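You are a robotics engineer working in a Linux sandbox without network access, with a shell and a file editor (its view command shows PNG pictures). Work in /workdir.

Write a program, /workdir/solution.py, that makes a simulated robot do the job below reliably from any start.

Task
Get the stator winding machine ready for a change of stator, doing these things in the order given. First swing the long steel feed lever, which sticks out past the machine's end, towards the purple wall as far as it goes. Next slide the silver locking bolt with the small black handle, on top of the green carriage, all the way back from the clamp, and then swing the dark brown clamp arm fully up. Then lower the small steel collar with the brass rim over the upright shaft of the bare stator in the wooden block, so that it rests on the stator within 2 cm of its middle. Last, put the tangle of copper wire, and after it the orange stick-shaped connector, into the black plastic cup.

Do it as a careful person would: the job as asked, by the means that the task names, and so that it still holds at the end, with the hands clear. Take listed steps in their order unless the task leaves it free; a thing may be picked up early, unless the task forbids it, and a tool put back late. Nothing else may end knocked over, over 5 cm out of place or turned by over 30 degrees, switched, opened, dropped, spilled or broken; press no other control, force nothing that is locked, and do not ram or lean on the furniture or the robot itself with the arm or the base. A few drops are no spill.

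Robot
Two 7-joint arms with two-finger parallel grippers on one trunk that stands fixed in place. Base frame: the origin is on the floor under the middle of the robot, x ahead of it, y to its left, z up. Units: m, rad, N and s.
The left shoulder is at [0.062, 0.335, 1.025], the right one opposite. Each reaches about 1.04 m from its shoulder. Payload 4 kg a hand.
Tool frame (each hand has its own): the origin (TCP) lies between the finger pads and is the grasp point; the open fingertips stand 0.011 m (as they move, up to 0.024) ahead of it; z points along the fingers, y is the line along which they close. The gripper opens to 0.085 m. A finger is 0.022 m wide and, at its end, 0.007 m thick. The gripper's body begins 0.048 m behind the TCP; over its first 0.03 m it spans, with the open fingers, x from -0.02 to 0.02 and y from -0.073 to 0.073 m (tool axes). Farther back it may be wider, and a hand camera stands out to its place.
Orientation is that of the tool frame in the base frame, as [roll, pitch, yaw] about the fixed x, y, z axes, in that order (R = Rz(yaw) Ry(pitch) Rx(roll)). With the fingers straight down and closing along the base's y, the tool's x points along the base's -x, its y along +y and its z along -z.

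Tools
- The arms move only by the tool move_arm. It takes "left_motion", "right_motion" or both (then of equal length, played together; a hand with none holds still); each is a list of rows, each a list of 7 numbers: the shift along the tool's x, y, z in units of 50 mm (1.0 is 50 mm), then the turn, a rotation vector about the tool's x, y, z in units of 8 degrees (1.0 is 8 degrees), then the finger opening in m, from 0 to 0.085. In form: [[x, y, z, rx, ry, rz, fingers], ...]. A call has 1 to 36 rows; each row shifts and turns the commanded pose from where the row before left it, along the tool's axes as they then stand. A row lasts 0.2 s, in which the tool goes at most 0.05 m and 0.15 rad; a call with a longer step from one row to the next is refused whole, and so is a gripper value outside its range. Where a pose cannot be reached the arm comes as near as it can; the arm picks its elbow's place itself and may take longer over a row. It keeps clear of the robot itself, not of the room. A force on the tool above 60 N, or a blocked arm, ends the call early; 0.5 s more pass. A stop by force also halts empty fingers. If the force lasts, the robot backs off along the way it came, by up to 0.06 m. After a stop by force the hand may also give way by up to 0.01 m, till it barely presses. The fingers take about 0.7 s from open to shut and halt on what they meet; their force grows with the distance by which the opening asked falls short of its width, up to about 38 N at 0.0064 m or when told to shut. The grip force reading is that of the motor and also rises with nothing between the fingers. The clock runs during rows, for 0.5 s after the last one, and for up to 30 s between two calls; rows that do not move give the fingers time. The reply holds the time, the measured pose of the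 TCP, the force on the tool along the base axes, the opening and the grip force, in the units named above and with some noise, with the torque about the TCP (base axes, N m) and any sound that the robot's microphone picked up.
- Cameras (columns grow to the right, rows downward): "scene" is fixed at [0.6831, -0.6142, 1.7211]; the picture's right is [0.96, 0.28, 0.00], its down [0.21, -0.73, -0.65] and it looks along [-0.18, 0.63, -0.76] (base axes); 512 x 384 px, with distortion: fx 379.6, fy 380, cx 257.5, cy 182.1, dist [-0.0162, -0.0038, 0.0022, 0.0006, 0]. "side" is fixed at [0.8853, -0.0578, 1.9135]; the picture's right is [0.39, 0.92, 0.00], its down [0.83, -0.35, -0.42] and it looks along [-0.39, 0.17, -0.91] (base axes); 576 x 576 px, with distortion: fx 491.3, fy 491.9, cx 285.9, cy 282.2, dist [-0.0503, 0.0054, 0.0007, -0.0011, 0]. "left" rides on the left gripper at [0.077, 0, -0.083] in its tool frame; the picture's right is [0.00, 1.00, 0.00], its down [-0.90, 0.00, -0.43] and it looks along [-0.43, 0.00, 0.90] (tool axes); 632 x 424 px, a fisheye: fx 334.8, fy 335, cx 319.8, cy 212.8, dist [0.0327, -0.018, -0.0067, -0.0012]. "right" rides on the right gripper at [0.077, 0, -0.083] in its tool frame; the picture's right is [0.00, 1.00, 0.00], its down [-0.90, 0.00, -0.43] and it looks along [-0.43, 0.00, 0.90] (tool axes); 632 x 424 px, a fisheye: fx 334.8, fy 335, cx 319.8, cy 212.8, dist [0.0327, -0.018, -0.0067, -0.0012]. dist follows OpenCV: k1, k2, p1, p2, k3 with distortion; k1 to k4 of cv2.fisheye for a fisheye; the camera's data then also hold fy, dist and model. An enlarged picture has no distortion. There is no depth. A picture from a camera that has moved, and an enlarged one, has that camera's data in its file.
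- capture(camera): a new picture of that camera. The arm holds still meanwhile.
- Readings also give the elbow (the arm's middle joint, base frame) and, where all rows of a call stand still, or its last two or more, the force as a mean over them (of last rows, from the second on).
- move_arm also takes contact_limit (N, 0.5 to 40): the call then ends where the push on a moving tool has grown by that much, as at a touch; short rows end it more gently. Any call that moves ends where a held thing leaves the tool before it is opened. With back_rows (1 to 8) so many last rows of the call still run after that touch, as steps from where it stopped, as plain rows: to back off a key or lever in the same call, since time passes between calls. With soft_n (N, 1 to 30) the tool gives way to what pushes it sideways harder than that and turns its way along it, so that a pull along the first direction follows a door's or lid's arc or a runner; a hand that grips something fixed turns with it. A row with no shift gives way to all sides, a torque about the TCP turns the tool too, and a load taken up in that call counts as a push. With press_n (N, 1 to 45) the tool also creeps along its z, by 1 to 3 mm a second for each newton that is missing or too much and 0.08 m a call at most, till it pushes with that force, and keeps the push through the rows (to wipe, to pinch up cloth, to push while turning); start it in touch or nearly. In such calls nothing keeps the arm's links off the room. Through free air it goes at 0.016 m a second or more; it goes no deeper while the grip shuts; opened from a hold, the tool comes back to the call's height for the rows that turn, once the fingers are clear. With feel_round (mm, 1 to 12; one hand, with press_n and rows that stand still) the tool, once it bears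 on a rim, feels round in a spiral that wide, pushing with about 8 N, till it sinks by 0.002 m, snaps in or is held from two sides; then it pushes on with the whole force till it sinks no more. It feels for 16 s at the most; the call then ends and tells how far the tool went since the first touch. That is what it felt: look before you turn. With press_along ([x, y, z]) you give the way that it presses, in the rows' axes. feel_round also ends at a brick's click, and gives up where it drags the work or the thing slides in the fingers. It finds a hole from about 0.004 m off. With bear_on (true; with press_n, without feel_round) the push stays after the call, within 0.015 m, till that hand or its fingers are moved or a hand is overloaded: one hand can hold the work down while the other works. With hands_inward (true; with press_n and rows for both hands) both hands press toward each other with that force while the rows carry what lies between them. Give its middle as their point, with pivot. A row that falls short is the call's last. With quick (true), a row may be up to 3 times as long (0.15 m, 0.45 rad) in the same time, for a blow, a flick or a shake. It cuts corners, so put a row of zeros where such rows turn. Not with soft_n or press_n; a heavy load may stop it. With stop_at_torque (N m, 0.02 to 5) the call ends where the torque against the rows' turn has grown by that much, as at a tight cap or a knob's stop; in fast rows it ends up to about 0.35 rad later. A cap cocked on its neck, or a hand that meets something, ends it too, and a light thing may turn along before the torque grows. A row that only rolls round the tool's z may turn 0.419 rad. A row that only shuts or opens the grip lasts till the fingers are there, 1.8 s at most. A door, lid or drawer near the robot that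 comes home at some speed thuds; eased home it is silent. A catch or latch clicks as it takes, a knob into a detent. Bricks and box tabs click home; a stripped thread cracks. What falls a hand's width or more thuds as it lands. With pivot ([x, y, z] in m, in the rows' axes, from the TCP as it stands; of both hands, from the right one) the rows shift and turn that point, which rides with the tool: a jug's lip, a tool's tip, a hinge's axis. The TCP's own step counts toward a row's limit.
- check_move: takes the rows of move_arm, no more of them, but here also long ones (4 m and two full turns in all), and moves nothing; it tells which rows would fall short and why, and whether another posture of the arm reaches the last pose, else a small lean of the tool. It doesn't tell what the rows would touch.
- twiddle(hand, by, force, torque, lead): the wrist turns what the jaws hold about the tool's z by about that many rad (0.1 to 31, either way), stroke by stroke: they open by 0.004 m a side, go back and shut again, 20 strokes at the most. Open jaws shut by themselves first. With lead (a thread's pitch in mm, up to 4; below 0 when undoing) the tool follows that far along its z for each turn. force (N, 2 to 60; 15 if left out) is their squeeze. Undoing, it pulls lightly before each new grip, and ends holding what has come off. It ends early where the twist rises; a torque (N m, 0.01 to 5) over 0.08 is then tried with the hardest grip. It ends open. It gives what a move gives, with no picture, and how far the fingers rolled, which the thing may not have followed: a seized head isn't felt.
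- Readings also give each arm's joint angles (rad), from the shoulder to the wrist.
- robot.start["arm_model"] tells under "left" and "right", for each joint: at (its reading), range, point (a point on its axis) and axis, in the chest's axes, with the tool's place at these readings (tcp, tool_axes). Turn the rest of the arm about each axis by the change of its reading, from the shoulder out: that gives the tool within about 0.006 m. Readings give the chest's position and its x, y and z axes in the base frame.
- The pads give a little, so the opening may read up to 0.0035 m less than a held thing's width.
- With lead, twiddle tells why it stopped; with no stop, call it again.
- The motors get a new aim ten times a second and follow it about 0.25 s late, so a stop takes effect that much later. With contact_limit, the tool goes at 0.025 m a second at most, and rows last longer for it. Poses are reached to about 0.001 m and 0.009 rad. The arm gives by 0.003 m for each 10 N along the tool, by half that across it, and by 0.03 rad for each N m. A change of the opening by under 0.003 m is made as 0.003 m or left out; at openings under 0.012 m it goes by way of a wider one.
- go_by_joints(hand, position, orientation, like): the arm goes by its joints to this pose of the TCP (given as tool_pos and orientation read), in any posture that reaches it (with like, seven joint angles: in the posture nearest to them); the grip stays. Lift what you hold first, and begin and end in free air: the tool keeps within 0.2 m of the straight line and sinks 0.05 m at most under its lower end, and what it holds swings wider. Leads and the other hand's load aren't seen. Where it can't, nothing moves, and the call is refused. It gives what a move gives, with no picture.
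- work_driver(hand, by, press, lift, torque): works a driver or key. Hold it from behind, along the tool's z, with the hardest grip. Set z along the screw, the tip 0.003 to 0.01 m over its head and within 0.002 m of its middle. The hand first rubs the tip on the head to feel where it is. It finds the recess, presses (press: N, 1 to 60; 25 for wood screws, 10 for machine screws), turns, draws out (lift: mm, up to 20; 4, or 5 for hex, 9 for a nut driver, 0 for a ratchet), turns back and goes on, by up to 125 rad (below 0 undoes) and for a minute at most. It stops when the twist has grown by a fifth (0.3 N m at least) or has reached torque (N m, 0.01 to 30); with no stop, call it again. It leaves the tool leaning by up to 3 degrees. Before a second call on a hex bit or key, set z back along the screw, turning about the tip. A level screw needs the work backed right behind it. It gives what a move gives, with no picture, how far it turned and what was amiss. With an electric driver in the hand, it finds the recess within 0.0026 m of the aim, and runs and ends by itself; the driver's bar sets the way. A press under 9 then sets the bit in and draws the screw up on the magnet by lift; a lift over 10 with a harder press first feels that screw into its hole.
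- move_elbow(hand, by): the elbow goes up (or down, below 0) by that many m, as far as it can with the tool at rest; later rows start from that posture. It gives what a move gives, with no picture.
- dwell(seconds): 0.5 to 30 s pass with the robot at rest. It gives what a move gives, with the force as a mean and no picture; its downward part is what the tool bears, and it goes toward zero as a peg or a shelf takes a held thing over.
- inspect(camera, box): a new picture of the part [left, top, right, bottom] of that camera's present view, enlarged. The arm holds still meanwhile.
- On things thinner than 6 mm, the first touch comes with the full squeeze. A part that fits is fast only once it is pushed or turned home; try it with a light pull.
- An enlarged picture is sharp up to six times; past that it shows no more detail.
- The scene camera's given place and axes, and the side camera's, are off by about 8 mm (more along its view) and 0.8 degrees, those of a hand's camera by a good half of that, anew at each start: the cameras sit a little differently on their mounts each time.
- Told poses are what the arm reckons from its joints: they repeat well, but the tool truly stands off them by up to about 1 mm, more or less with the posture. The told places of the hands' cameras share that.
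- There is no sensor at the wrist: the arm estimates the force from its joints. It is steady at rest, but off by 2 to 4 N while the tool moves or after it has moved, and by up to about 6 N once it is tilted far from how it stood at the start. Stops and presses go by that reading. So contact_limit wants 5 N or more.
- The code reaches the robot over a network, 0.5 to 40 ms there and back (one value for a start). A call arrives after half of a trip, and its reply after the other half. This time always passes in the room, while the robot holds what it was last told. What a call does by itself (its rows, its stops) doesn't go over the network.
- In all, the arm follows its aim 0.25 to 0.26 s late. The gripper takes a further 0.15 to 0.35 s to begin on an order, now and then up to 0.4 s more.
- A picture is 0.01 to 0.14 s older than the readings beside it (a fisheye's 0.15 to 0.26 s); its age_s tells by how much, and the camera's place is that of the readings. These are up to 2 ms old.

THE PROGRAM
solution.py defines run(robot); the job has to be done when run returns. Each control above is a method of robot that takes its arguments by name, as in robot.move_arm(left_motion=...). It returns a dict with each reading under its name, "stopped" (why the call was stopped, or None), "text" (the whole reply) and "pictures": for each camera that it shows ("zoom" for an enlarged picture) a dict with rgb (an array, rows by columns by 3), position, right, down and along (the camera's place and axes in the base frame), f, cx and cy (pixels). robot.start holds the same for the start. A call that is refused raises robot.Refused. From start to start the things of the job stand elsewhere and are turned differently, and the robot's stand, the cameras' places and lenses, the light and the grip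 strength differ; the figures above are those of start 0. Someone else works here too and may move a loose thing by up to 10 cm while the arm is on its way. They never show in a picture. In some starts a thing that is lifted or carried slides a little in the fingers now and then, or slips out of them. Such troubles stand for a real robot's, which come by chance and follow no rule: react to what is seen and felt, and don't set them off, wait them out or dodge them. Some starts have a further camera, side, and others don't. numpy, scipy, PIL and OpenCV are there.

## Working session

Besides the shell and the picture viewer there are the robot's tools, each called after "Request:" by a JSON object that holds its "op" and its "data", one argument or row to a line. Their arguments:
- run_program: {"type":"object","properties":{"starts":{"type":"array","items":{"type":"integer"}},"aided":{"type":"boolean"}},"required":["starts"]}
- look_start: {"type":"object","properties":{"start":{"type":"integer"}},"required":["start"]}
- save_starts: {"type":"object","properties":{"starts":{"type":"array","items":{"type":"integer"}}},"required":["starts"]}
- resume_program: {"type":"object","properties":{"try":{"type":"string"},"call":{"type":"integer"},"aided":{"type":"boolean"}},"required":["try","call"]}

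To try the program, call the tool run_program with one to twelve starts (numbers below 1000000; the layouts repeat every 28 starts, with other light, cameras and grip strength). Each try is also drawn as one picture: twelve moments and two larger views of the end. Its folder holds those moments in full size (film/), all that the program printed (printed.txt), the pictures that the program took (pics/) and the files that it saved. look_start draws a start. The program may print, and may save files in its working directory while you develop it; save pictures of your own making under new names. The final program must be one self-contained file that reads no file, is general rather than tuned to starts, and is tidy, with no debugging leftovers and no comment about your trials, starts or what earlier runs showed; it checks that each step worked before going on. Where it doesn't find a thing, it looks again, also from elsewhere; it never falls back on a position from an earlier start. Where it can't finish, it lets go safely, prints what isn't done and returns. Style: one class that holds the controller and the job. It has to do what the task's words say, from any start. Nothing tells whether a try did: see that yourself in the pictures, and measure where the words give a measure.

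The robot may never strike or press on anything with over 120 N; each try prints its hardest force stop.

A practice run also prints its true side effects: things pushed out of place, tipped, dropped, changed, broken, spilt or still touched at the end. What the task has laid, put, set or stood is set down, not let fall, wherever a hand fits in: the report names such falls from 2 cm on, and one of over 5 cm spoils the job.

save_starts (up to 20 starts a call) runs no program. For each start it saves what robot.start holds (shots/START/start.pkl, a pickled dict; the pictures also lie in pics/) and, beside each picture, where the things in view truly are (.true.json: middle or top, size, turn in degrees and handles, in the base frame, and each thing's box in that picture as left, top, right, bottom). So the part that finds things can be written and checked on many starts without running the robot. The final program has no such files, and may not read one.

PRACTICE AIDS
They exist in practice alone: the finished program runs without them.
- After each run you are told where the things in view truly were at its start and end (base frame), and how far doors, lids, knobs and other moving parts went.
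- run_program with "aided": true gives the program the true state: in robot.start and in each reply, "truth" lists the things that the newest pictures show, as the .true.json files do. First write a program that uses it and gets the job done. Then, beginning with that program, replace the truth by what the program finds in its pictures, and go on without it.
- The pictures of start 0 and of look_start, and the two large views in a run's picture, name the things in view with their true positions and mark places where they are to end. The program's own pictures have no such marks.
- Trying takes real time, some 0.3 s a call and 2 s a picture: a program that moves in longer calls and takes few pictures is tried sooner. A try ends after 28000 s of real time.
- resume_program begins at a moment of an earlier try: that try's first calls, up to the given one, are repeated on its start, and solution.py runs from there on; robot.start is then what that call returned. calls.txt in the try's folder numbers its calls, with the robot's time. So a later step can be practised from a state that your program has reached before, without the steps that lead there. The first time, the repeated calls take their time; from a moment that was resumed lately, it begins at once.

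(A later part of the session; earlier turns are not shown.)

```bash
cd /workdir && cat p_init.py p_plan.py
```

```text
class StatorChange:
    """The robot's controller and the job."""

    def __init__(self, robot):
        self.robot = robot
        self.state = robot.start
        self.arms = {hand: self.read_arm(hand) for hand in HANDS}
        self.aim = {hand: self.measured(hand) for hand in HANDS}
        self.grip = dict.fromkeys(HANDS, FULL_OPEN)
        self.mount = {hand: np.zeros(6) for hand in HANDS}
        self.machine = SimpleNamespace(origin=None, axes=None, lever=LEVER_IN, bolt=0.0, clamp=CLAMP_DOWN)
        self.things = {}
        self.lost_at = {}
        self.shunned = []
        self.held = None

    def read_arm(self, hand):
        model = self.state["arm_model"][hand]
        joints = np.array(model["point"])
        upper, fore, wrist = np.linalg.norm(np.diff([*joints[1::2], model["tcp"]], axis=0), axis=1)
        return SimpleNamespace(shoulder=joints[1] + self.state["chest position"], upper=upper, fore=fore,
                               wrist=wrist, bend_limit=model["range"][5][1])

    # ----- The model of the workplace -----

    def to_base(self, points):
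        return np.asarray(points, float) @ self.machine.axes.T + self.machine.origin

    def to_machine(self, points):
        return (points - self.machine.origin) @ self.machine.axes

    def moving_rods(self):
        """The lever, the bolt and the clamp as they stand now, as rods in the machine frame."""
        way = level(self.machine.lever)
        peg = BOLT_PEG - [self.machine.bolt, 0, 0]
        knob = clamp_peg(self.machine.clamp)
        hinge = np.array([CLAMP_HINGE[0], BOLT_PEG[1], CLAMP_HINGE[2]])
        return {"lever": [(0.06 * way + LEVER_HEIGHT * UP, LEVER_LENGTH * way + LEVER_HEIGHT * UP, LEVER_WIDTH / 2)],
                "bolt": [(peg - 0.015 * UP, peg + 0.006 * UP, 0.005),
                         (peg + [0, 0, -0.024], peg + [0.08, 0, -0.024], 0.007)],
                "clamp": [(knob - [0, 0.03, 0], knob, PEG_WIDTH / 2),
                          (hinge, hinge + 1.15 * (knob - CLAMP_HINGE), 0.009)]}

    def free_space(self, points, spare=(), sink=0.0):
        """How far points (base frame) are from everything known, but for the things to spare.
        The bed is taken to lie lower by sink."""
        shape, points = points.shape[:-1], np.asfortranarray(points.reshape(-1, 3))
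        local = np.asfortranarray(self.to_machine(points))
        gaps = [block_distance(local, bounds) for bounds in FIXED_BLOCKS]
        gaps += [rod_distance(local, *rod) for rod in FIXED_RODS]
        gaps.append(plate_distance(local @ turn((self.machine.lever - LEVER_IN) * UP), LEVER_PLATE, (0.068, 0.089)))
        gaps += [rod_distance(local, *rod) for name, rods in self.moving_rods().items()
                 if name not in spare for rod in rods]
        gaps.append(block_distance(local, BED + ((-BED_HEIGHT, 0.0),)) + np.broadcast_to(sink, shape).ravel())
        if "stator" not in self.things:
            gaps.append(block_distance(local, ((-0.32, 0.45), (-0.25, 0.35), (0.0, SHAFT_TOP + 0.015))))
        for name, thing in self.things.items():
            if name in spare:
                continue
            if name == "stator":
                half = STAND_SIZE / 2
                gaps.append(block_distance((points - thing.place - half[2] * UP) @ turn(thing.heading * UP),
                                           np.stack([-half, half], 1)))
                gaps.append(drum_distance(points, thing.place + STAND_SIZE[2] * UP,
                                          STATOR_FACE + 0.004 - STAND_SIZE[2], (STATOR_RADIUS,) * 2))
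                gaps.append(drum_distance(points, thing.place, SHAFT_TOP, (SHAFT_RADIUS,) * 2))
            elif name == "cup":
                gaps.append(drum_distance(points, thing.place, CUP_HEIGHT, (CUP_FOOT_RADIUS, CUP_RADIUS - 0.001), 0.002))
            elif name == "collar":
                gaps.append(drum_distance(points, thing.place - COLLAR_HEIGHT / 2 * UP, COLLAR_HEIGHT,
                                          (RIM_RADIUS, COLLAR_RADIUS)))
        return np.min(gaps, 0).reshape(shape)

    def edge_margin(self, points):
        """How far points lie within the outline of the bed."""
        return -block_distance(self.to_machine(points)[..., :2], BED)

    def clearance(self, poses, opening, spare=(), load=None):
        """The least gap between the hand (and its load, as balls) and its surroundings at poses."""
        balls = HAND_BALLS[np.round(1000 * np.broadcast_to(opening, len(poses))).astype(int)]
        may_touch = balls[..., 3] < 0.005
        if load is not None:
            balls = np.hstack([balls, np.tile(load, (len(poses), 1, 1))])
            may_touch = np.pad(may_touch, ((0, 0), (0, len(load))), constant_values=True)
        points = poses[:, None, :3] + balls[..., :3] @ np.swapaxes(axes_of(poses), 1, 2)
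        return (self.free_space(points, spare, ROOMY * may_touch) - balls[..., 3]).min(-1)

    def in_sight(self, cameras, points):
        """Whether nothing known hides points from cameras (cameras by points)."""
        probes = points[:, None] + unit(cameras[:, None] - points)[:, :, None] * np.geomspace(0.022, 0.22, 11)[:, None]
        return (self.free_space(probes) > 0.002).all(-1)

    def reach(self, hand, poses):
        """What the arm has to spare at poses, in metres; below zero they are out of its reach."""
        arm = self.arms[hand]
        along = axes_of(poses)[..., 2]
        span = poses[..., :3] - arm.wrist * along - arm.shoulder
        length, out = np.linalg.norm(span, axis=-1), np.linalg.norm(span[..., :2], axis=-1)
        bend = np.arccos(np.clip((length ** 2 + arm.fore ** 2 - arm.upper ** 2) / (2 * length * arm.fore), -1, 1))
        slope = np.arctan2(span[..., 2], out) - bend
        forearm = level(bearing(span)) * np.cos(slope)[..., None] + np.sin(slope)[..., None] * UP
        wrist_bend = np.arccos(np.clip((forearm * along).sum(-1), -1, 1))
        roll = np.abs(poses[..., 5] - bearing(span))
        across = -np.sign(arm.shoulder[1]) * bearing(span)
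        return np.min([arm.upper + arm.fore - 0.008 - length, 0.15 * (length - 0.29), 0.07 * (1.3 - across),
                       0.25 * (arm.bend_limit - 0.04 - wrist_bend), 0.07 * (wrist_bend - 0.15), 0.1 * (2.5 - roll),
                       out - arm.fore * np.cos(slope) - 0.04], 0)

    def route(self, hand, goal, opening, spare=(), load=None):
        """A short path with good clearance from where the hand is to a goal."""
        start, shoulder = self.aim[hand], self.arms[hand].shoulder
        ends = np.array([start, goal])
        inward = -level(bearing(ends[:, :3] - shoulder))
        aside = level(bearing(goal - start) + np.pi / 2)
        options = [[start, goal]]
        for height, pull, swerve in grid((0.0, 0.13, 0.17, 0.22, 0.27, 0.32), (0, 0.05, 0.12), (0, -0.08, 0.08)):
            rise = np.maximum(self.machine.origin[2] + height - ends[:, 2:3], 0)
            first, last = shifted(ends, rise * UP + pull * inward)
            options.append([start, first, shifted((first + last) / 2, swerve * aside), last, goal])
        options.sort(key=lambda stops: np.linalg.norm(np.diff(stops, axis=0)[:, :3], axis=1).sum())
        at_ends = self.clearance(ends, opening, spare, load) - 0.002
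        stretch = min(0.0, self.reach(hand, ends).min()) - 0.002
        best, best_lack = None, np.inf
        for stops in options:
            path = between(stops)
            if self.reach(hand, path).min() < stretch:
                continue
            from_ends = np.linalg.norm(path[:, None, :3] - ends[:, :3], axis=-1)
            wanted = np.minimum(0.025, (at_ends + 0.2 * from_ends).min(1))
            gaps = self.clearance(path, opening, spare, load)
            lack = (wanted - gaps).max()
            if lack <= 0:
                return stops[1:]
            if lack < best_lack and gaps.min() > min(0.004, at_ends.min()):
                best, best_lack = stops[1:], lack
        return best

    def choose(self, hand, build, bounds, name, load=None):
        """The cheapest way for a hand that deals with a thing. From numbers within bounds, build makes ways
        (rows of poses), their costs and their openings; want of reach and of clearance costs more."""
        def judge(numbers, bars):
            ways, costs, openings = build(*numbers.T)
            reach, gaps = self.reach(hand, ways).min(1), np.full(len(ways), ROOMY)
            costs = (costs + 0.15 * want(reach, 0.025) + want(reach, 0.002)
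                     + 0.0004 * np.abs(ways[:, 0, 5] - bearing(ways[:, 0, :3] - self.arms[hand].shoulder)))
            for poses in np.swapaxes(ways, 0, 1):
                alive = costs + cramp(gaps) < bars
                if alive.any():
                    gaps[alive] = np.minimum(gaps[alive], self.clearance(poses[alive], openings[alive], (name,), load))
            return costs + cramp(gaps), ways, openings, gaps, reach

        best = evolve(lambda numbers, bars: judge(numbers, bars)[0], bounds)
        cost, way, opening, gap, reach = (values[0] for values in judge(best[None], np.inf))
        if gap < -0.001 or reach < 0:
            return None
        return SimpleNamespace(hand=hand, way=way, opening=opening, cost=cost, gap=gap, numbers=best)

    def body_of(self, name):
        """A small loose thing as three balls (base frame): x, y, z and radius."""
        thing = self.things[name]
        body = BODIES[thing.kind]
        way = level(thing.heading) if body.length else UP
        return np.column_stack([thing.place + np.outer(body.balls, way), np.full(3, body.radius)])

    def scrape(self, name, shifts):
        """The cost of a small loose thing's coming nearer to other things or to the edge of the bed,
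        along rows of shifts from its place."""
        body = self.body_of(name)
        room = (self.free_space(body[:, :3] + shifts[..., None, :], (name,), 1.0) - body[:, 3]).min(-1)
        margin = self.edge_margin(self.things[name].place + shifts)
        risk = want(room, 0.005) + want(margin, 0.018) + 0.25 * want(margin, 0.035)
        return risk.max(1) - risk[:, 0]

    def grips_on(self, name, side, askew, tilt, floor, ahead):
        """The poses of grips on a small loose thing, and how wide it is in them."""
        thing = self.things[name]
        body, middle = BODIES[thing.kind], KINDS[thing.kind].middle
        facing = np.floor(side * body.sides) * 2 * np.pi / body.sides
        if body.length:
            width = body.width * np.abs(np.cos(facing + askew)) + body.length * np.abs(np.sin(facing + askew))
        else:
            width, facing, askew = np.full(len(side), body.width), facing + askew, 0
        axes = leaning(thing.heading + facing + askew, tilt)
        spots = thing.place - middle * UP + ahead[:, None] * level(thing.heading + facing)
        return pose_of(spots + pad_stance(axes, body.width, floor, 2 * middle), axes), width

    def plan_grasp(self, hand, name, courses=(0, 0), lengths=(0, 0)):
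        """The best way for a hand to take a thing: poses from the grip back to free air.
        With bounds for a pull, the thing is taken to be drawn over the bed first."""
        body = BODIES[self.things[name].kind]
        leeway = np.ptp(body.grip[2:], axis=1)

        def build(course, length, side, askew, tilt, floor, ahead, play, *retreat):
            pull, (poses, width) = length[:, None] * level(course), self.grips_on(name, side, askew, tilt, floor, ahead)
            poses = shifted(poses, pull)
            shifts, oddness = retreating(poses[:, 5], tilt, *retreat)
            journey = np.hstack([pull[:, None] * np.linspace(0, 0.8, 5)[:, None], pull[:, None] + shifts])
            costs = (0.005 * np.abs(tilt - body.tilt) + 0.4 * (width - body.width) + 0.6 * want(play, 0.011)
                     + 0.004 * (floor - body.grip[2][0]) / leeway[0] + 0.008 * np.abs(ahead) / max(leeway[1], 0.012)
                     + 0.04 * length + oddness + 2 * self.scrape(name, journey) + 0.006 * repeats(poses, self.shunned))
            return shifted(poses[:, None], shifts), costs, width + play

        plan = self.choose(hand, build, [courses, lengths, (0, 1), *body.grip, PLAY_BOUNDS, *RETREAT_BOUNDS], name)
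        if plan:
            plan.act, plan.pull = "lift", plan.numbers[1] * level(plan.numbers[0])
        return plan

    def plan_slide(self, hand, name, grasp):
        """The best way to pinch a thing and slide it all or part of the way that a later grasp needs:
        poses from the pinch back to free air."""
        body, far = BODIES[self.things[name].kind], np.linalg.norm(grasp.pull)

        def build(length, course, side, askew, tilt, floor, ahead, play, *retreat):
            pulls = (length[:, None] * level(course))[:, None] * np.linspace(0, 1, 4)[:, None]
            poses, width = self.grips_on(name, side, askew, tilt, floor, ahead)
            shifts, oddness = retreating(poses[:, 5], tilt, *retreat)
            costs = (grasp.cost + 0.004 + 0.12 * np.linalg.norm(grasp.pull - pulls[:, -1], axis=1) + 2 * self.scrape(name, pulls)
                     + 0.001 * np.abs(tilt) + 0.1 * (width - body.width) + 0.3 * floor + 0.4 * want(play, 0.011)
                     + 0.1 * np.abs(ahead) + oddness / 2 + 0.006 * repeats(poses, self.shunned))
            return shifted(poses[:, None], np.hstack([shifts, pulls[:, 1:-1], pulls[:, -1:] + shifts])), costs, width + play

        plan = self.choose(hand, build, [(min(far, 0.015), far), bearing(grasp.pull) + np.array([-0.8, 0.8]), (0, 1),
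                                         *body.pinch, PLAY_BOUNDS, *RETREAT_BOUNDS], name)
        if plan:
            plan.act, plan.way, plan.pull = "slide", plan.way[:5], plan.numbers[0] * level(plan.numbers[1])
        return plan

    def plan_push(self, hand, name, course):
        """The best way to push a thing well along a course: poses from the end of the push back to free air."""
        thing, body, run_up, longest = self.things[name], self.body_of(name), 0.005, 0.05
        behind = (body[:, 3] - (body[:, :3] - thing.place) @ course).max() + run_up
        spot = thing.place - behind * course - KINDS[thing.kind].middle * UP

        def build(length, heading, tilt, spin, opening, *retreat):
            axes, opening = leaning(heading, tilt, spin), np.maximum(opening, 0)
            stance, spread = pushing_stance(axes, opening, course)
            poses, (shifts, oddness) = pose_of(spot + stance, axes), retreating(heading, tilt, *retreat)
            pulls = np.outer(length, np.linspace(0, 1, 4))[..., None] * course
            brush = want(rod_distance(spot + shifts[:, 1:], *body[::2, :3], body[0, 3]), 0.006).sum(1)
            costs = (0.25 * (longest - length) + 2 * self.scrape(name, pulls) + 0.001 * tilt + 0.03 * opening + oddness / 2
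                     + 2 * brush + want(spread, 0.005) + want(0.009, spread) + 0.006 * repeats(poses, self.shunned))
            return shifted(poses[:, None], np.hstack([pulls[:, :0:-1] + run_up * course, shifts])), costs, opening

        plan = self.choose(hand, build, [(0.015, longest), (-4, 4), (0, 1.45), (-1.9, 1.9), (-0.03, 0.08), *RETREAT_BOUNDS], name)
        if plan:
            plan.act, plan.pull = "push", plan.numbers[0] * course
        return plan

    def hold_on(self, name, hand, pose, width):
        """How a thing lies in a hand that grips it at a pose: its middle and its balls in the tool frame,
        and the tool's axes with which it is the right way up."""
        thing, axes, balls = self.things[name], axes_of(pose), self.body_of(name)
        balls[:, :3] = (balls[:, :3] - pose[:3]) @ axes * [1, 0, 1]
        righting = turn(FALLEN_TILT * (thing.kind == "fallen collar") * axes[:, 1])
        return SimpleNamespace(name=name, kind=thing.kind, hand=hand, width=width, axes=righting @ axes, balls=balls,
                               centre=(thing.place - pose[:3]) @ axes * [1, 0, 1])

    def plan_pick(self, name):
        """The best grip of either hand that also serves to deliver a thing; or a slide, if that is better."""
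        plans = [plan for plan in (self.plan_grasp(hand, name) for hand in HANDS) if plan]
        deliver = self.plan_seat if name == "collar" else self.plan_drop
        for plan in plans:
            delivery = deliver(self.hold_on(name, plan.hand, plan.way[0], BODIES[name].width))
            plan.cost += 0.5 * delivery.cost if delivery else 0.05
        if not plans or cheapest(plans).cost > 0.012:
            grasps = [cheapest(self.plan_grasp(hand, name, courses, (0.01, 0.11)) for hand in HANDS)
                      for courses in np.radians([(0, 120), (120, 240), (240, 360)])]
            for grasp in sorted(filter(None, grasps), key=lambda grasp: grasp.cost):
                if not plans or grasp.cost + 0.008 < cheapest(plans).cost:
                    plans += filter(None, (self.plan_slide(hand, name, grasp) for hand in HANDS))
        return cheapest(plans)

    def plan_take(self, name):
        """The best next move towards having a thing in hand. Where the fingers hardly get round it, that is a push."""
        plans, thing = [self.plan_pick(name)], self.things[name]
        if not plans[0] or plans[0].cost > 0.035:
            for course in level(thing.heading + np.arange(4) * np.pi / 2):
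                push = cheapest(self.plan_push(hand, name, course) for hand in HANDS)
                if push:
                    self.things[name] = SimpleNamespace(kind=thing.kind, place=thing.place + push.pull, heading=thing.heading)
                    then, self.things[name] = self.plan_pick(name), thing
                    push.cost = 0.3 * push.cost + 0.005 + (then.cost if then else np.inf)
                    plans.append(then and push)
        return cheapest(plans)

    def plan_seat(self, held):
        """The best way to bring the held collar down the shaft: poses from its seat to over the shaft,
        and two from which the camera sees the shaft's top ahead of the collar."""
        back = 0.02 + 0.035 * np.arccos(-held.axes[2, 2])

        def build(yaw):
            axes = turn(yaw[:, None] * UP) @ held.axes
            seats = pose_of(self.things["stator"].place + (HUB_TOP + COLLAR_HEIGHT / 2) * UP - axes @ held.centre, axes)
            ways = shifted(seats[:, None], np.outer([0, 0.03, 0.06] + 3 * [SHAFT_TOP - HUB_TOP + 0.02], UP))
            ways[:, 4:, :3] += np.array([[-back, 0.028], [-back, -0.028]]) @ np.stack([level(seats[:, 5]), axes[..., 1]], 1)
            return ways, np.zeros(len(yaw)), np.full(len(yaw), 0.04)

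        return self.choose(held.hand, build, [(-4, 4)], held.name)

    def plan_drop(self, held):
        """The best way to lay the held thing in the cup: poses from the cup's floor to over its rim."""
        cup, across = self.things["cup"].place, held.axes[:, 1]
        balls = np.vstack([held.balls, hand_balls(held.width + 0.01)[:12]])
        filling = WIRE_SIZE[2] * (held.name == "connector")

        def build(yaw, pitch, roll, x, y, over):
            axes = (turn(yaw[:, None] * UP) @ turn(pitch[:, None] * across)
                    @ turn(roll[:, None] * np.cross(UP, across)) @ held.axes)
            lowest = ((balls[:, :3] @ np.swapaxes(axes, 1, 2))[..., 2] - balls[:, 3]).min(1)
            middle = axes @ held.balls[1, :3]
            places = cup + np.column_stack([x - middle[:, 0], y - middle[:, 1], CUP_FLOOR + filling + over - lowest])
            costs = 0.2 * (over + middle[:, 2] - lowest - held.balls[1, 3]) + 0.06 * np.hypot(x, y)
            return (shifted(pose_of(places, axes)[:, None], np.outer([0, 0.02, 0.045, 0.07], UP)),
                    costs + 0.001 * (np.abs(roll) + np.abs(pitch)), np.full(len(yaw), held.width + 0.01))

        return self.choose(held.hand, build, [(-4, 4), (-1.1, 1.1), (-0.3, 0.3), (-0.012, 0.012), (-0.012, 0.012),
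                                              (0.002, 0.02)], held.name, held.balls)
```

```bash
cd /workdir && cat p_move.py p_find.py
```

```text
    # ----- Moving -----

    def measured(self, hand):
        axes = Rotation.from_euler("xyz", self.state[f"{hand}_orientation"]).as_matrix()
        pose = pose_of(np.array(self.state[f"{hand}_tool_pos"]), axes)
        out = bearing(pose[:3] - self.arms[hand].shoulder)
        pose[5] = out + wrap(pose[5] - out)
        return pose

    def move(self, hand, stops, step=0.035, pushing=False, **options):
        """Take a hand through poses, and tell whether nothing stopped it. With pushing, the next
        move starts from the pose asked for and not from the one reached."""
        path = between([self.aim[hand], *stops], step, 0.44 if options.get("quick") else 0.1)
        axes = axes_of(path)
        shifts = np.einsum("ni,nij->nj", np.diff(path[:, :3], axis=0), axes[:-1])
        turns = Rotation.from_matrix(np.swapaxes(axes[:-1], 1, 2) @ axes[1:]).as_rotvec()
        rows = np.column_stack([shifts / ROW_SHIFT, turns / ROW_TURN, np.full(len(shifts), self.grip[hand])])
        for part in np.array_split(rows, -(-len(rows) // MOST_ROWS)):
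            self.state = self.robot.move_arm(**{f"{hand}_motion": part.tolist()}, **options)
            if self.state["stopped"]:
                break
        reached = self.measured(hand)
        arrived = not self.state["stopped"] and (pushing or np.linalg.norm((reached - path[-1]) * POSE_WEIGHTS) < 0.008)
        self.aim[hand] = path[-1] if pushing and arrived else reached
        return arrived

    def change_posture(self, hand, goal, posture):
        """Take a hand to a pose by its joints, with the arm as near to a posture as may be."""
        try:
            self.state = self.robot.go_by_joints(
                hand=hand, position=goal[:3].tolist(), like=posture,
                orientation=Rotation.from_matrix(axes_of(goal)).as_euler("xyz").tolist())
        except self.robot.Refused:
            return False
        self.aim[hand] = self.measured(hand)
        return not self.state["stopped"]

    def fingers(self, hand, opening):
        """Set the fingers and tell the opening that they come to."""
        self.grip[hand] = float(np.clip(opening, 0, FULL_OPEN))
        self.state = self.robot.move_arm(**{f"{hand}_motion": [[0] * 6 + [self.grip[hand]]] * 3})
        return self.state[f"{hand}_opening"]

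    def bulk(self, hand):
        """A hand's opening, and its load as balls."""
        return (self.held.width, self.held.balls) if self.held and self.held.hand == hand else (self.grip[hand], None)

    def travel(self, hand, goal, spare=()):
        """Take a hand to a pose through free air."""
        opening, load = self.bulk(hand)
        stops = self.route(hand, goal, opening, spare, load)
        return stops is not None and self.move(hand, stops, step=0.035 if load is None else 0.025)

    def back_out(self, hand, way):
        """Take a hand from somewhere on a way to its last pose."""
        gaps = [rod_distance(self.aim[hand][:3], *leg, 0) for leg in zip(way[:, :3], way[1:, :3])]
        self.move(hand, way[np.argmin(gaps) + 1:], step=0.015)

    def rest_pose(self, hand):
        """A pose high up and as far to the side as the room allows."""
        shoulder = self.arms[hand].shoulder
        outward = np.sign(shoulder[1]) * np.radians(np.arange(20, -21, -5))
        poses = pose_of(shoulder + 0.45 * level(outward) + 0.18 * UP, leaning(outward, 0.15))
        return poses[np.argmax(np.minimum(self.clearance(poses, FULL_OPEN), 0.07))]

    def wound_up(self, hand):
        """Whether an arm's wrist has come near to its limits, or has gone over to its other side."""
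        twist, bend, roll = self.state[f"{hand}_joint angles"][4:]
        return abs(twist) > 2.2 or bend < 0.1 or abs(roll) > 2.9

    def rest(self, hand):
        """Take a hand out of the way, and give its arm the usual posture."""
        goal = self.rest_pose(hand)
        if np.linalg.norm(self.aim[hand][:3] - goal[:3]) > 0.01:
            self.travel(hand, goal)
        if self.wound_up(hand) and self.clearance(self.aim[hand][None], FULL_OPEN)[0] > 0.03:
            self.change_posture(hand, goal, ELBOW_UP)

    def get_ready(self, hand):
        """Take the other hand out of this one's way, and unwind this one."""
        self.rest(HANDS[1 - HANDS.index(hand)])
        if self.wound_up(hand):
            self.rest(hand)

    # ----- Looking -----

    def view_in(self, reply, hand):
        view = view_of(reply["pictures"][hand], self.measured(hand), self.state[f"{hand}_opening"])
        seat_view(view, self.mount[hand])
        return view

    def snap(self, hand):
        """A settled picture from a hand's camera."""
        self.state = self.robot.dwell(seconds=0.5)
        return self.view_in(self.robot.capture(camera=hand), hand)

    def vantages(self, hand, target, count, distances, spread):
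        """Well spread poses from which a hand's camera has a clear sight of a point or, with a spread,
        of all the places that far around it."""
        out = bearing(target - self.arms[hand].shoulder)
        swing, tilts = (75, (10, 30, 50, 65, 80)) if spread else (45, (10, 25, 40, 55))
        heading, tilt, spin, distance = grid(out + np.radians(np.arange(-swing, swing + 1, 15)), np.radians(tilts),
                                             np.radians([-50, 0, 50]), distances).T
        axes = leaning(heading, tilt, spin)
        poses = pose_of(target - distance[:, None] * (axes @ CLEAR_SIGHT) - axes @ CAMERA_PLACE, axes)
        poses = poses[self.reach(hand, poses) > 0.01]
        poses = poses[self.clearance(poses, self.grip[hand]) > 0.03]
        if not len(poses):
            return []
        cameras = poses[:, :3] + axes_of(poses) @ CAMERA_PLACE
        places = target + spread * grid(np.linspace(-1, 1, 7), np.linspace(-1, 1, 7), (0,)) if spread else target[None]
        sights = self.in_sight(cameras, places)
        marks = np.column_stack([unit(cameras - target), 0.5 * poses[:, 5]])
        cost = 2 * np.linalg.norm(cameras - target, axis=1)
        wanted = 1.0 * (self.edge_margin(places) > 0)
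        liking, chosen = -np.linalg.norm(marks - marks.mean(0), axis=1), []
        while len(chosen) < count:
            news = sights @ wanted
            chosen.append(np.argmax(liking - cost + 2 * news / (news.max() + 1e-9)))
            wanted[sights[chosen[-1]]] *= 0.3
            cost[chosen[-1]] = np.inf
            liking = np.linalg.norm(marks[:, None] - marks[chosen], axis=-1).min(1)
        return min(itertools.permutations(poses[np.unique(chosen)]),
                   key=lambda way: np.linalg.norm(np.diff([self.aim[hand], *way], axis=0) * POSE_WEIGHTS, axis=1).sum())

    def look(self, hand, target, count, distances=(0.3, 0.36, 0.42), spread=0.0):
        """Pictures of a point from several sides."""
        self.get_ready(hand)
        poses = self.vantages(hand, target, count, distances, spread)
        return [self.snap(hand) for pose in poses if self.travel(hand, pose)] or [self.snap(hand)]

    # ----- Finding -----

    def set_machine(self, x, y, heading):
        self.machine.origin, self.machine.axes = np.array([x, y, BED_HEIGHT]), turn(heading * UP)

    def guess_machine(self, views):
        """Place the machine roughly, by its green outline; tells how much of the green that explains."""
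        pixels = grid(np.arange(10, 630, 14), np.arange(10, 420, 14))
        votes = np.hstack([likeness(tints_at(view, pixels[None])[0], "green") - 0.4 for view in views])
        rays = np.vstack([sight_lines(view, pixels) @ view.axes.T for view in views])
        eyes = np.repeat([view.place for view in views], len(pixels), 0)
        eyes, rays, votes = (array[np.isfinite(votes)][::-(-len(views) // 2)] for array in (eyes, rays, votes))
        body = np.array([(BED[0][0], 1.2), BED[1], (-BED_HEIGHT, 0.0)]).T

        def score(options, _=None):
            axes = turn(options[:, 2:] * UP)
            starts = (eyes - (options * [1, 1, 0] + BED_HEIGHT * UP)[:, None]) @ axes
            cuts = (body[:, None, None] - starts) / (rays @ axes)
            return (np.maximum(cuts.min(0).max(-1), 0) < cuts.max(0).min(-1)) @ votes

        options = grid(np.arange(0.3, 1.1, 0.15), np.arange(-0.6, 0.7, 0.15), np.radians(np.arange(-90, 91, 15)))
        options = np.array([climb(score, start, (0.08, 0.08, 0.15), range(5))
                            for start in options[np.argsort(-score(options))[:4]]])
        self.set_machine(*options[np.argmax(score(options))])
        return score(options).max() / (np.maximum(votes, 0).sum() + 50)

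    def fit_machine(self, views, shape, span):
        """Place the machine so that a shape (machine frame) fits the views; tells how well it does."""
        def score(options, reach):
            return showing(views, shape, options * [1, 1, 0] + BED_HEIGHT * UP,
                           turn(options[:, 2:] * UP), reach).mean(0)

        steps = np.array([0.008, 0.008, 0.025])
        options = [*self.machine.origin[:2], bearing(self.machine.axes[:, 0])] + grid(*[range(-span, span + 1)] * 3) * steps
        best = climb(score, options[np.argmax(score(options, 10))], steps / 2, (6, 3, 2, 1.2, 1.2))
        self.set_machine(*best)
        return score(best[None], 1.2)[0]

    def survey(self):
        """Find the machine, calibrate the hand cameras on it, and find what lies on it."""
        overview = [self.view_in(self.state, hand) for hand in HANDS]
        seen = {hand: [] for hand in HANDS}
        for heading in (None, 0.0, 0.6, -0.6):
            for hand in HANDS if heading is not None else ():
                self.move(hand, [pose_of(self.arms[hand].shoulder + [0.35, 0, 0.3], leaning(heading, 0.6))])
                overview.append(self.snap(hand))
            if self.guess_machine(overview) < 0.35:
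                continue
            for hand in HANDS:
                self.change_posture(hand, self.rest_pose(hand), ELBOW_UP) or self.rest(hand)
            for hand, spot in zip(HANDS, ((0.14, 0.16, 0.04), (-0.02, 0.07, 0.1))):
                seen[hand] += self.look(hand, self.to_base(spot), 5)
                self.mount[hand] = fit_mount(seen[hand])
            views = seen["left"] + seen["right"]
            if self.fit_machine(views, bed_shape() + lever_shape(self.machine.lever), 3) > 0.25:
                break
            self.rest("right")
        else:
            raise RuntimeError("the machine can't be made out")
        self.machine.lever = self.read_part(views, "lever")[0]
        for name in THINGS:
            self.find(views, name, (0.0,))
        for name in THINGS[:2]:
            self.whereabouts(name)

    def read_part(self, views, name):
        """The setting at which a moving part of the machine shows best, and how well it shows."""
        part = PARTS[name]
        scores = [showing(views, part.shape_at(setting), self.machine.origin[None], self.machine.axes[None], 3).mean()
                  for setting in part.settings]
        return part.settings[np.argmax(scores)], max(scores)

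    def look_at_part(self, name):
        """Look how a moving part of the machine stands, and return the pictures."""
        part, views = PARTS[name], []
        for distances in ((0.22, 0.26), (0.3, 0.34), (0.18, 0.2)):
            views += self.look(part.hand, self.to_base(part.spot), 2, distances)
            setting, quality = self.read_part(views, name)
            if quality > 0.22:
                break
        setattr(self.machine, name, setting)
        return views

    def fit_thing(self, views, kind, near, span):
        """The best fit of a kind of loose thing within some span of a place, at the height of that place."""
        known = KINDS[kind]
        clear = list(itertools.compress(views, self.in_sight(np.array([view.place for view in views]), near[None])[:, 0]))
        views = clear if len(clear) > 1 else views

        def score(options, reach, shape=known.shape):
            return better_half(showing(views, shape, options[:, :3], turn(options[:, 3:] * UP), reach))

        step = 0.002 + 0.1 * known.size
        offsets = np.arange(-(span // step), span // step + 1) * step
        options = grid(near[0] + offsets, near[1] + offsets, near[2:], known.headings)
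        coarse = step * views[0].focal[0] / np.mean([np.linalg.norm(view.place - near) for view in views]) + 2
        steps = np.array([step / 2, step / 2, 0, 0.12 * (len(known.headings) > 1)])
        best = climb(score, options[np.argmax(score(options, coarse))], steps, (0.7 * coarse, 3, 2, 2))
        options = best + known.turns[:, None] * [0, 0, 0, 1]
        heading = options[np.argmax(score(options, 2, known.detail)), 3] if known.detail else best[3]
        return SimpleNamespace(kind=kind, place=best[:3], heading=heading,
                               quality=score(best[None], 0.5 * coarse)[0] / known.enough)

    def paint_spots(self, views, kind, support, count):
        """Places over the bed, at the level of a support, where the views agree on a thing's paint."""
        known, step = KINDS[kind], 0.003
        u, v = np.meshgrid(*[np.arange(low - 0.02, high + 0.02, step) for low, high in BED])
        points = self.to_base(np.stack([u, v, np.full_like(u, support + known.paint_height)], -1))
        paints = np.nan_to_num([likeness(tints_at(view, project(view, points)), known.paint) for view in views])
        paint = (paints.mean(0) + better_half(paints)) / 2
        blobs = ndimage.gaussian_filter(paint, known.size / step) - ndimage.gaussian_filter(paint, 2 * known.size / step)
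        peaks = blobs == ndimage.maximum_filter(blobs, 5)
        return points[peaks][np.argsort(-blobs[peaks])[:count]] + (known.middle - known.paint_height) * UP

    def find(self, views, name, supports):
        """Find a loose thing anywhere over the bed, at the level of one of some supports; tells whether it did."""
        fits = [self.fit_thing(views, kind, spot, 0.8 * KINDS[kind].size)
                for kind in KINDS if kind.endswith(name) for support in supports
                for spot in self.paint_spots(views, kind, support, 8 if name in BODIES else 3)]
        fits = [fit for fit in fits if self.convinces(name, fit)]
        if fits:
            self.things[name] = max(fits, key=lambda fit: fit.quality)
        return bool(fits)

    def convinces(self, name, fit):
        """Whether a fit is good enough, something would bear the thing there, and nothing else be there."""
        if name not in BODIES:
            return fit.quality > 1
        if self.in_cup(fit.place):
            return fit.quality > 0.8
        others = [thing.place for other, thing in self.things.items() if other != name and other in BODIES]
        room, drop = self.free_space(fit.place - np.outer([0, KINDS[fit.kind].middle], UP), (name,))
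        return (fit.quality > 1 and room > -0.003 and drop < 0.006
                and all(np.linalg.norm(fit.place - other) > 0.024 for other in others))

    def in_cup(self, place):
        cup = self.things.get("cup")
        return bool(cup and np.linalg.norm((place - cup.place)[:2]) < CUP_FOOT_RADIUS
                    and place[2] < cup.place[2] + CUP_HEIGHT)

    def search(self, views, name):
        """Find a loose thing in views, on the bed or else on something; tells whether it did."""
        return self.find(views, name, (0.0,)) or name in BODIES and self.find(views, name, OFF_THE_BED)

    def whereabouts(self, name):
        """A loose thing's place and heading. If they aren't known it is looked for, first where it last was,
        and a small thing is then looked at closely."""
        spots = [self.to_base(spot) for spot in ((0.17, 0.17, 0.02), (-0.03, 0.09, 0.02), (0.2, -0.03, 0.02))]
        if name in self.lost_at:
            spots.insert(0, self.lost_at[name] * [1, 1, 0] + (BED_HEIGHT + 0.012) * UP)
        views = []
        for spot, hand in itertools.product(spots, HANDS):
            if name not in self.things:
                views = views[-4:] + self.look(hand, spot, 4, (0.25, 0.32), spread=0.09)
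                if self.search(views, name) and name in BODIES:
                    self.search(self.look(hand, self.things.pop(name).place, 3, (0.2, 0.25), spread=0.015) + views, name)
        if name not in self.things:
            raise RuntimeError(f"the {name} can't be found")
        return self.things[name]

    def forget(self, name):
        self.lost_at[name] = self.things.pop(name).place

    def confirm(self, view, name):
        """Bring a loose thing's place up to date from one picture, or forget it if it isn't there."""
        fit = self.fit_thing([view], self.things[name].kind, self.things[name].place, 0.012)
        if fit.quality < 0.75:
            self.forget(name)
            return False
        if name == "connector" and np.cos(fit.heading - self.things[name].heading) < 0:
            fit.heading += np.pi
        self.things[name] = fit
        return True

    def fit_rings(self, views, shape, near, steps):
        """The place near another at which a small round shape fits views best, and how well it does."""
        def score(options, reach):
            return showing(views, shape, options, np.tile(np.eye(3), (len(options), 1, 1)), reach).mean(0)

        options = near + grid(*[range(-4, 5)] * 2, (0,)) * 0.0015
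        best = climb(score, options[np.argmax(score(options, 5))], steps, (3, 2, 1.2, 1.2))
        return best, score(best[None], 2)[0]
```

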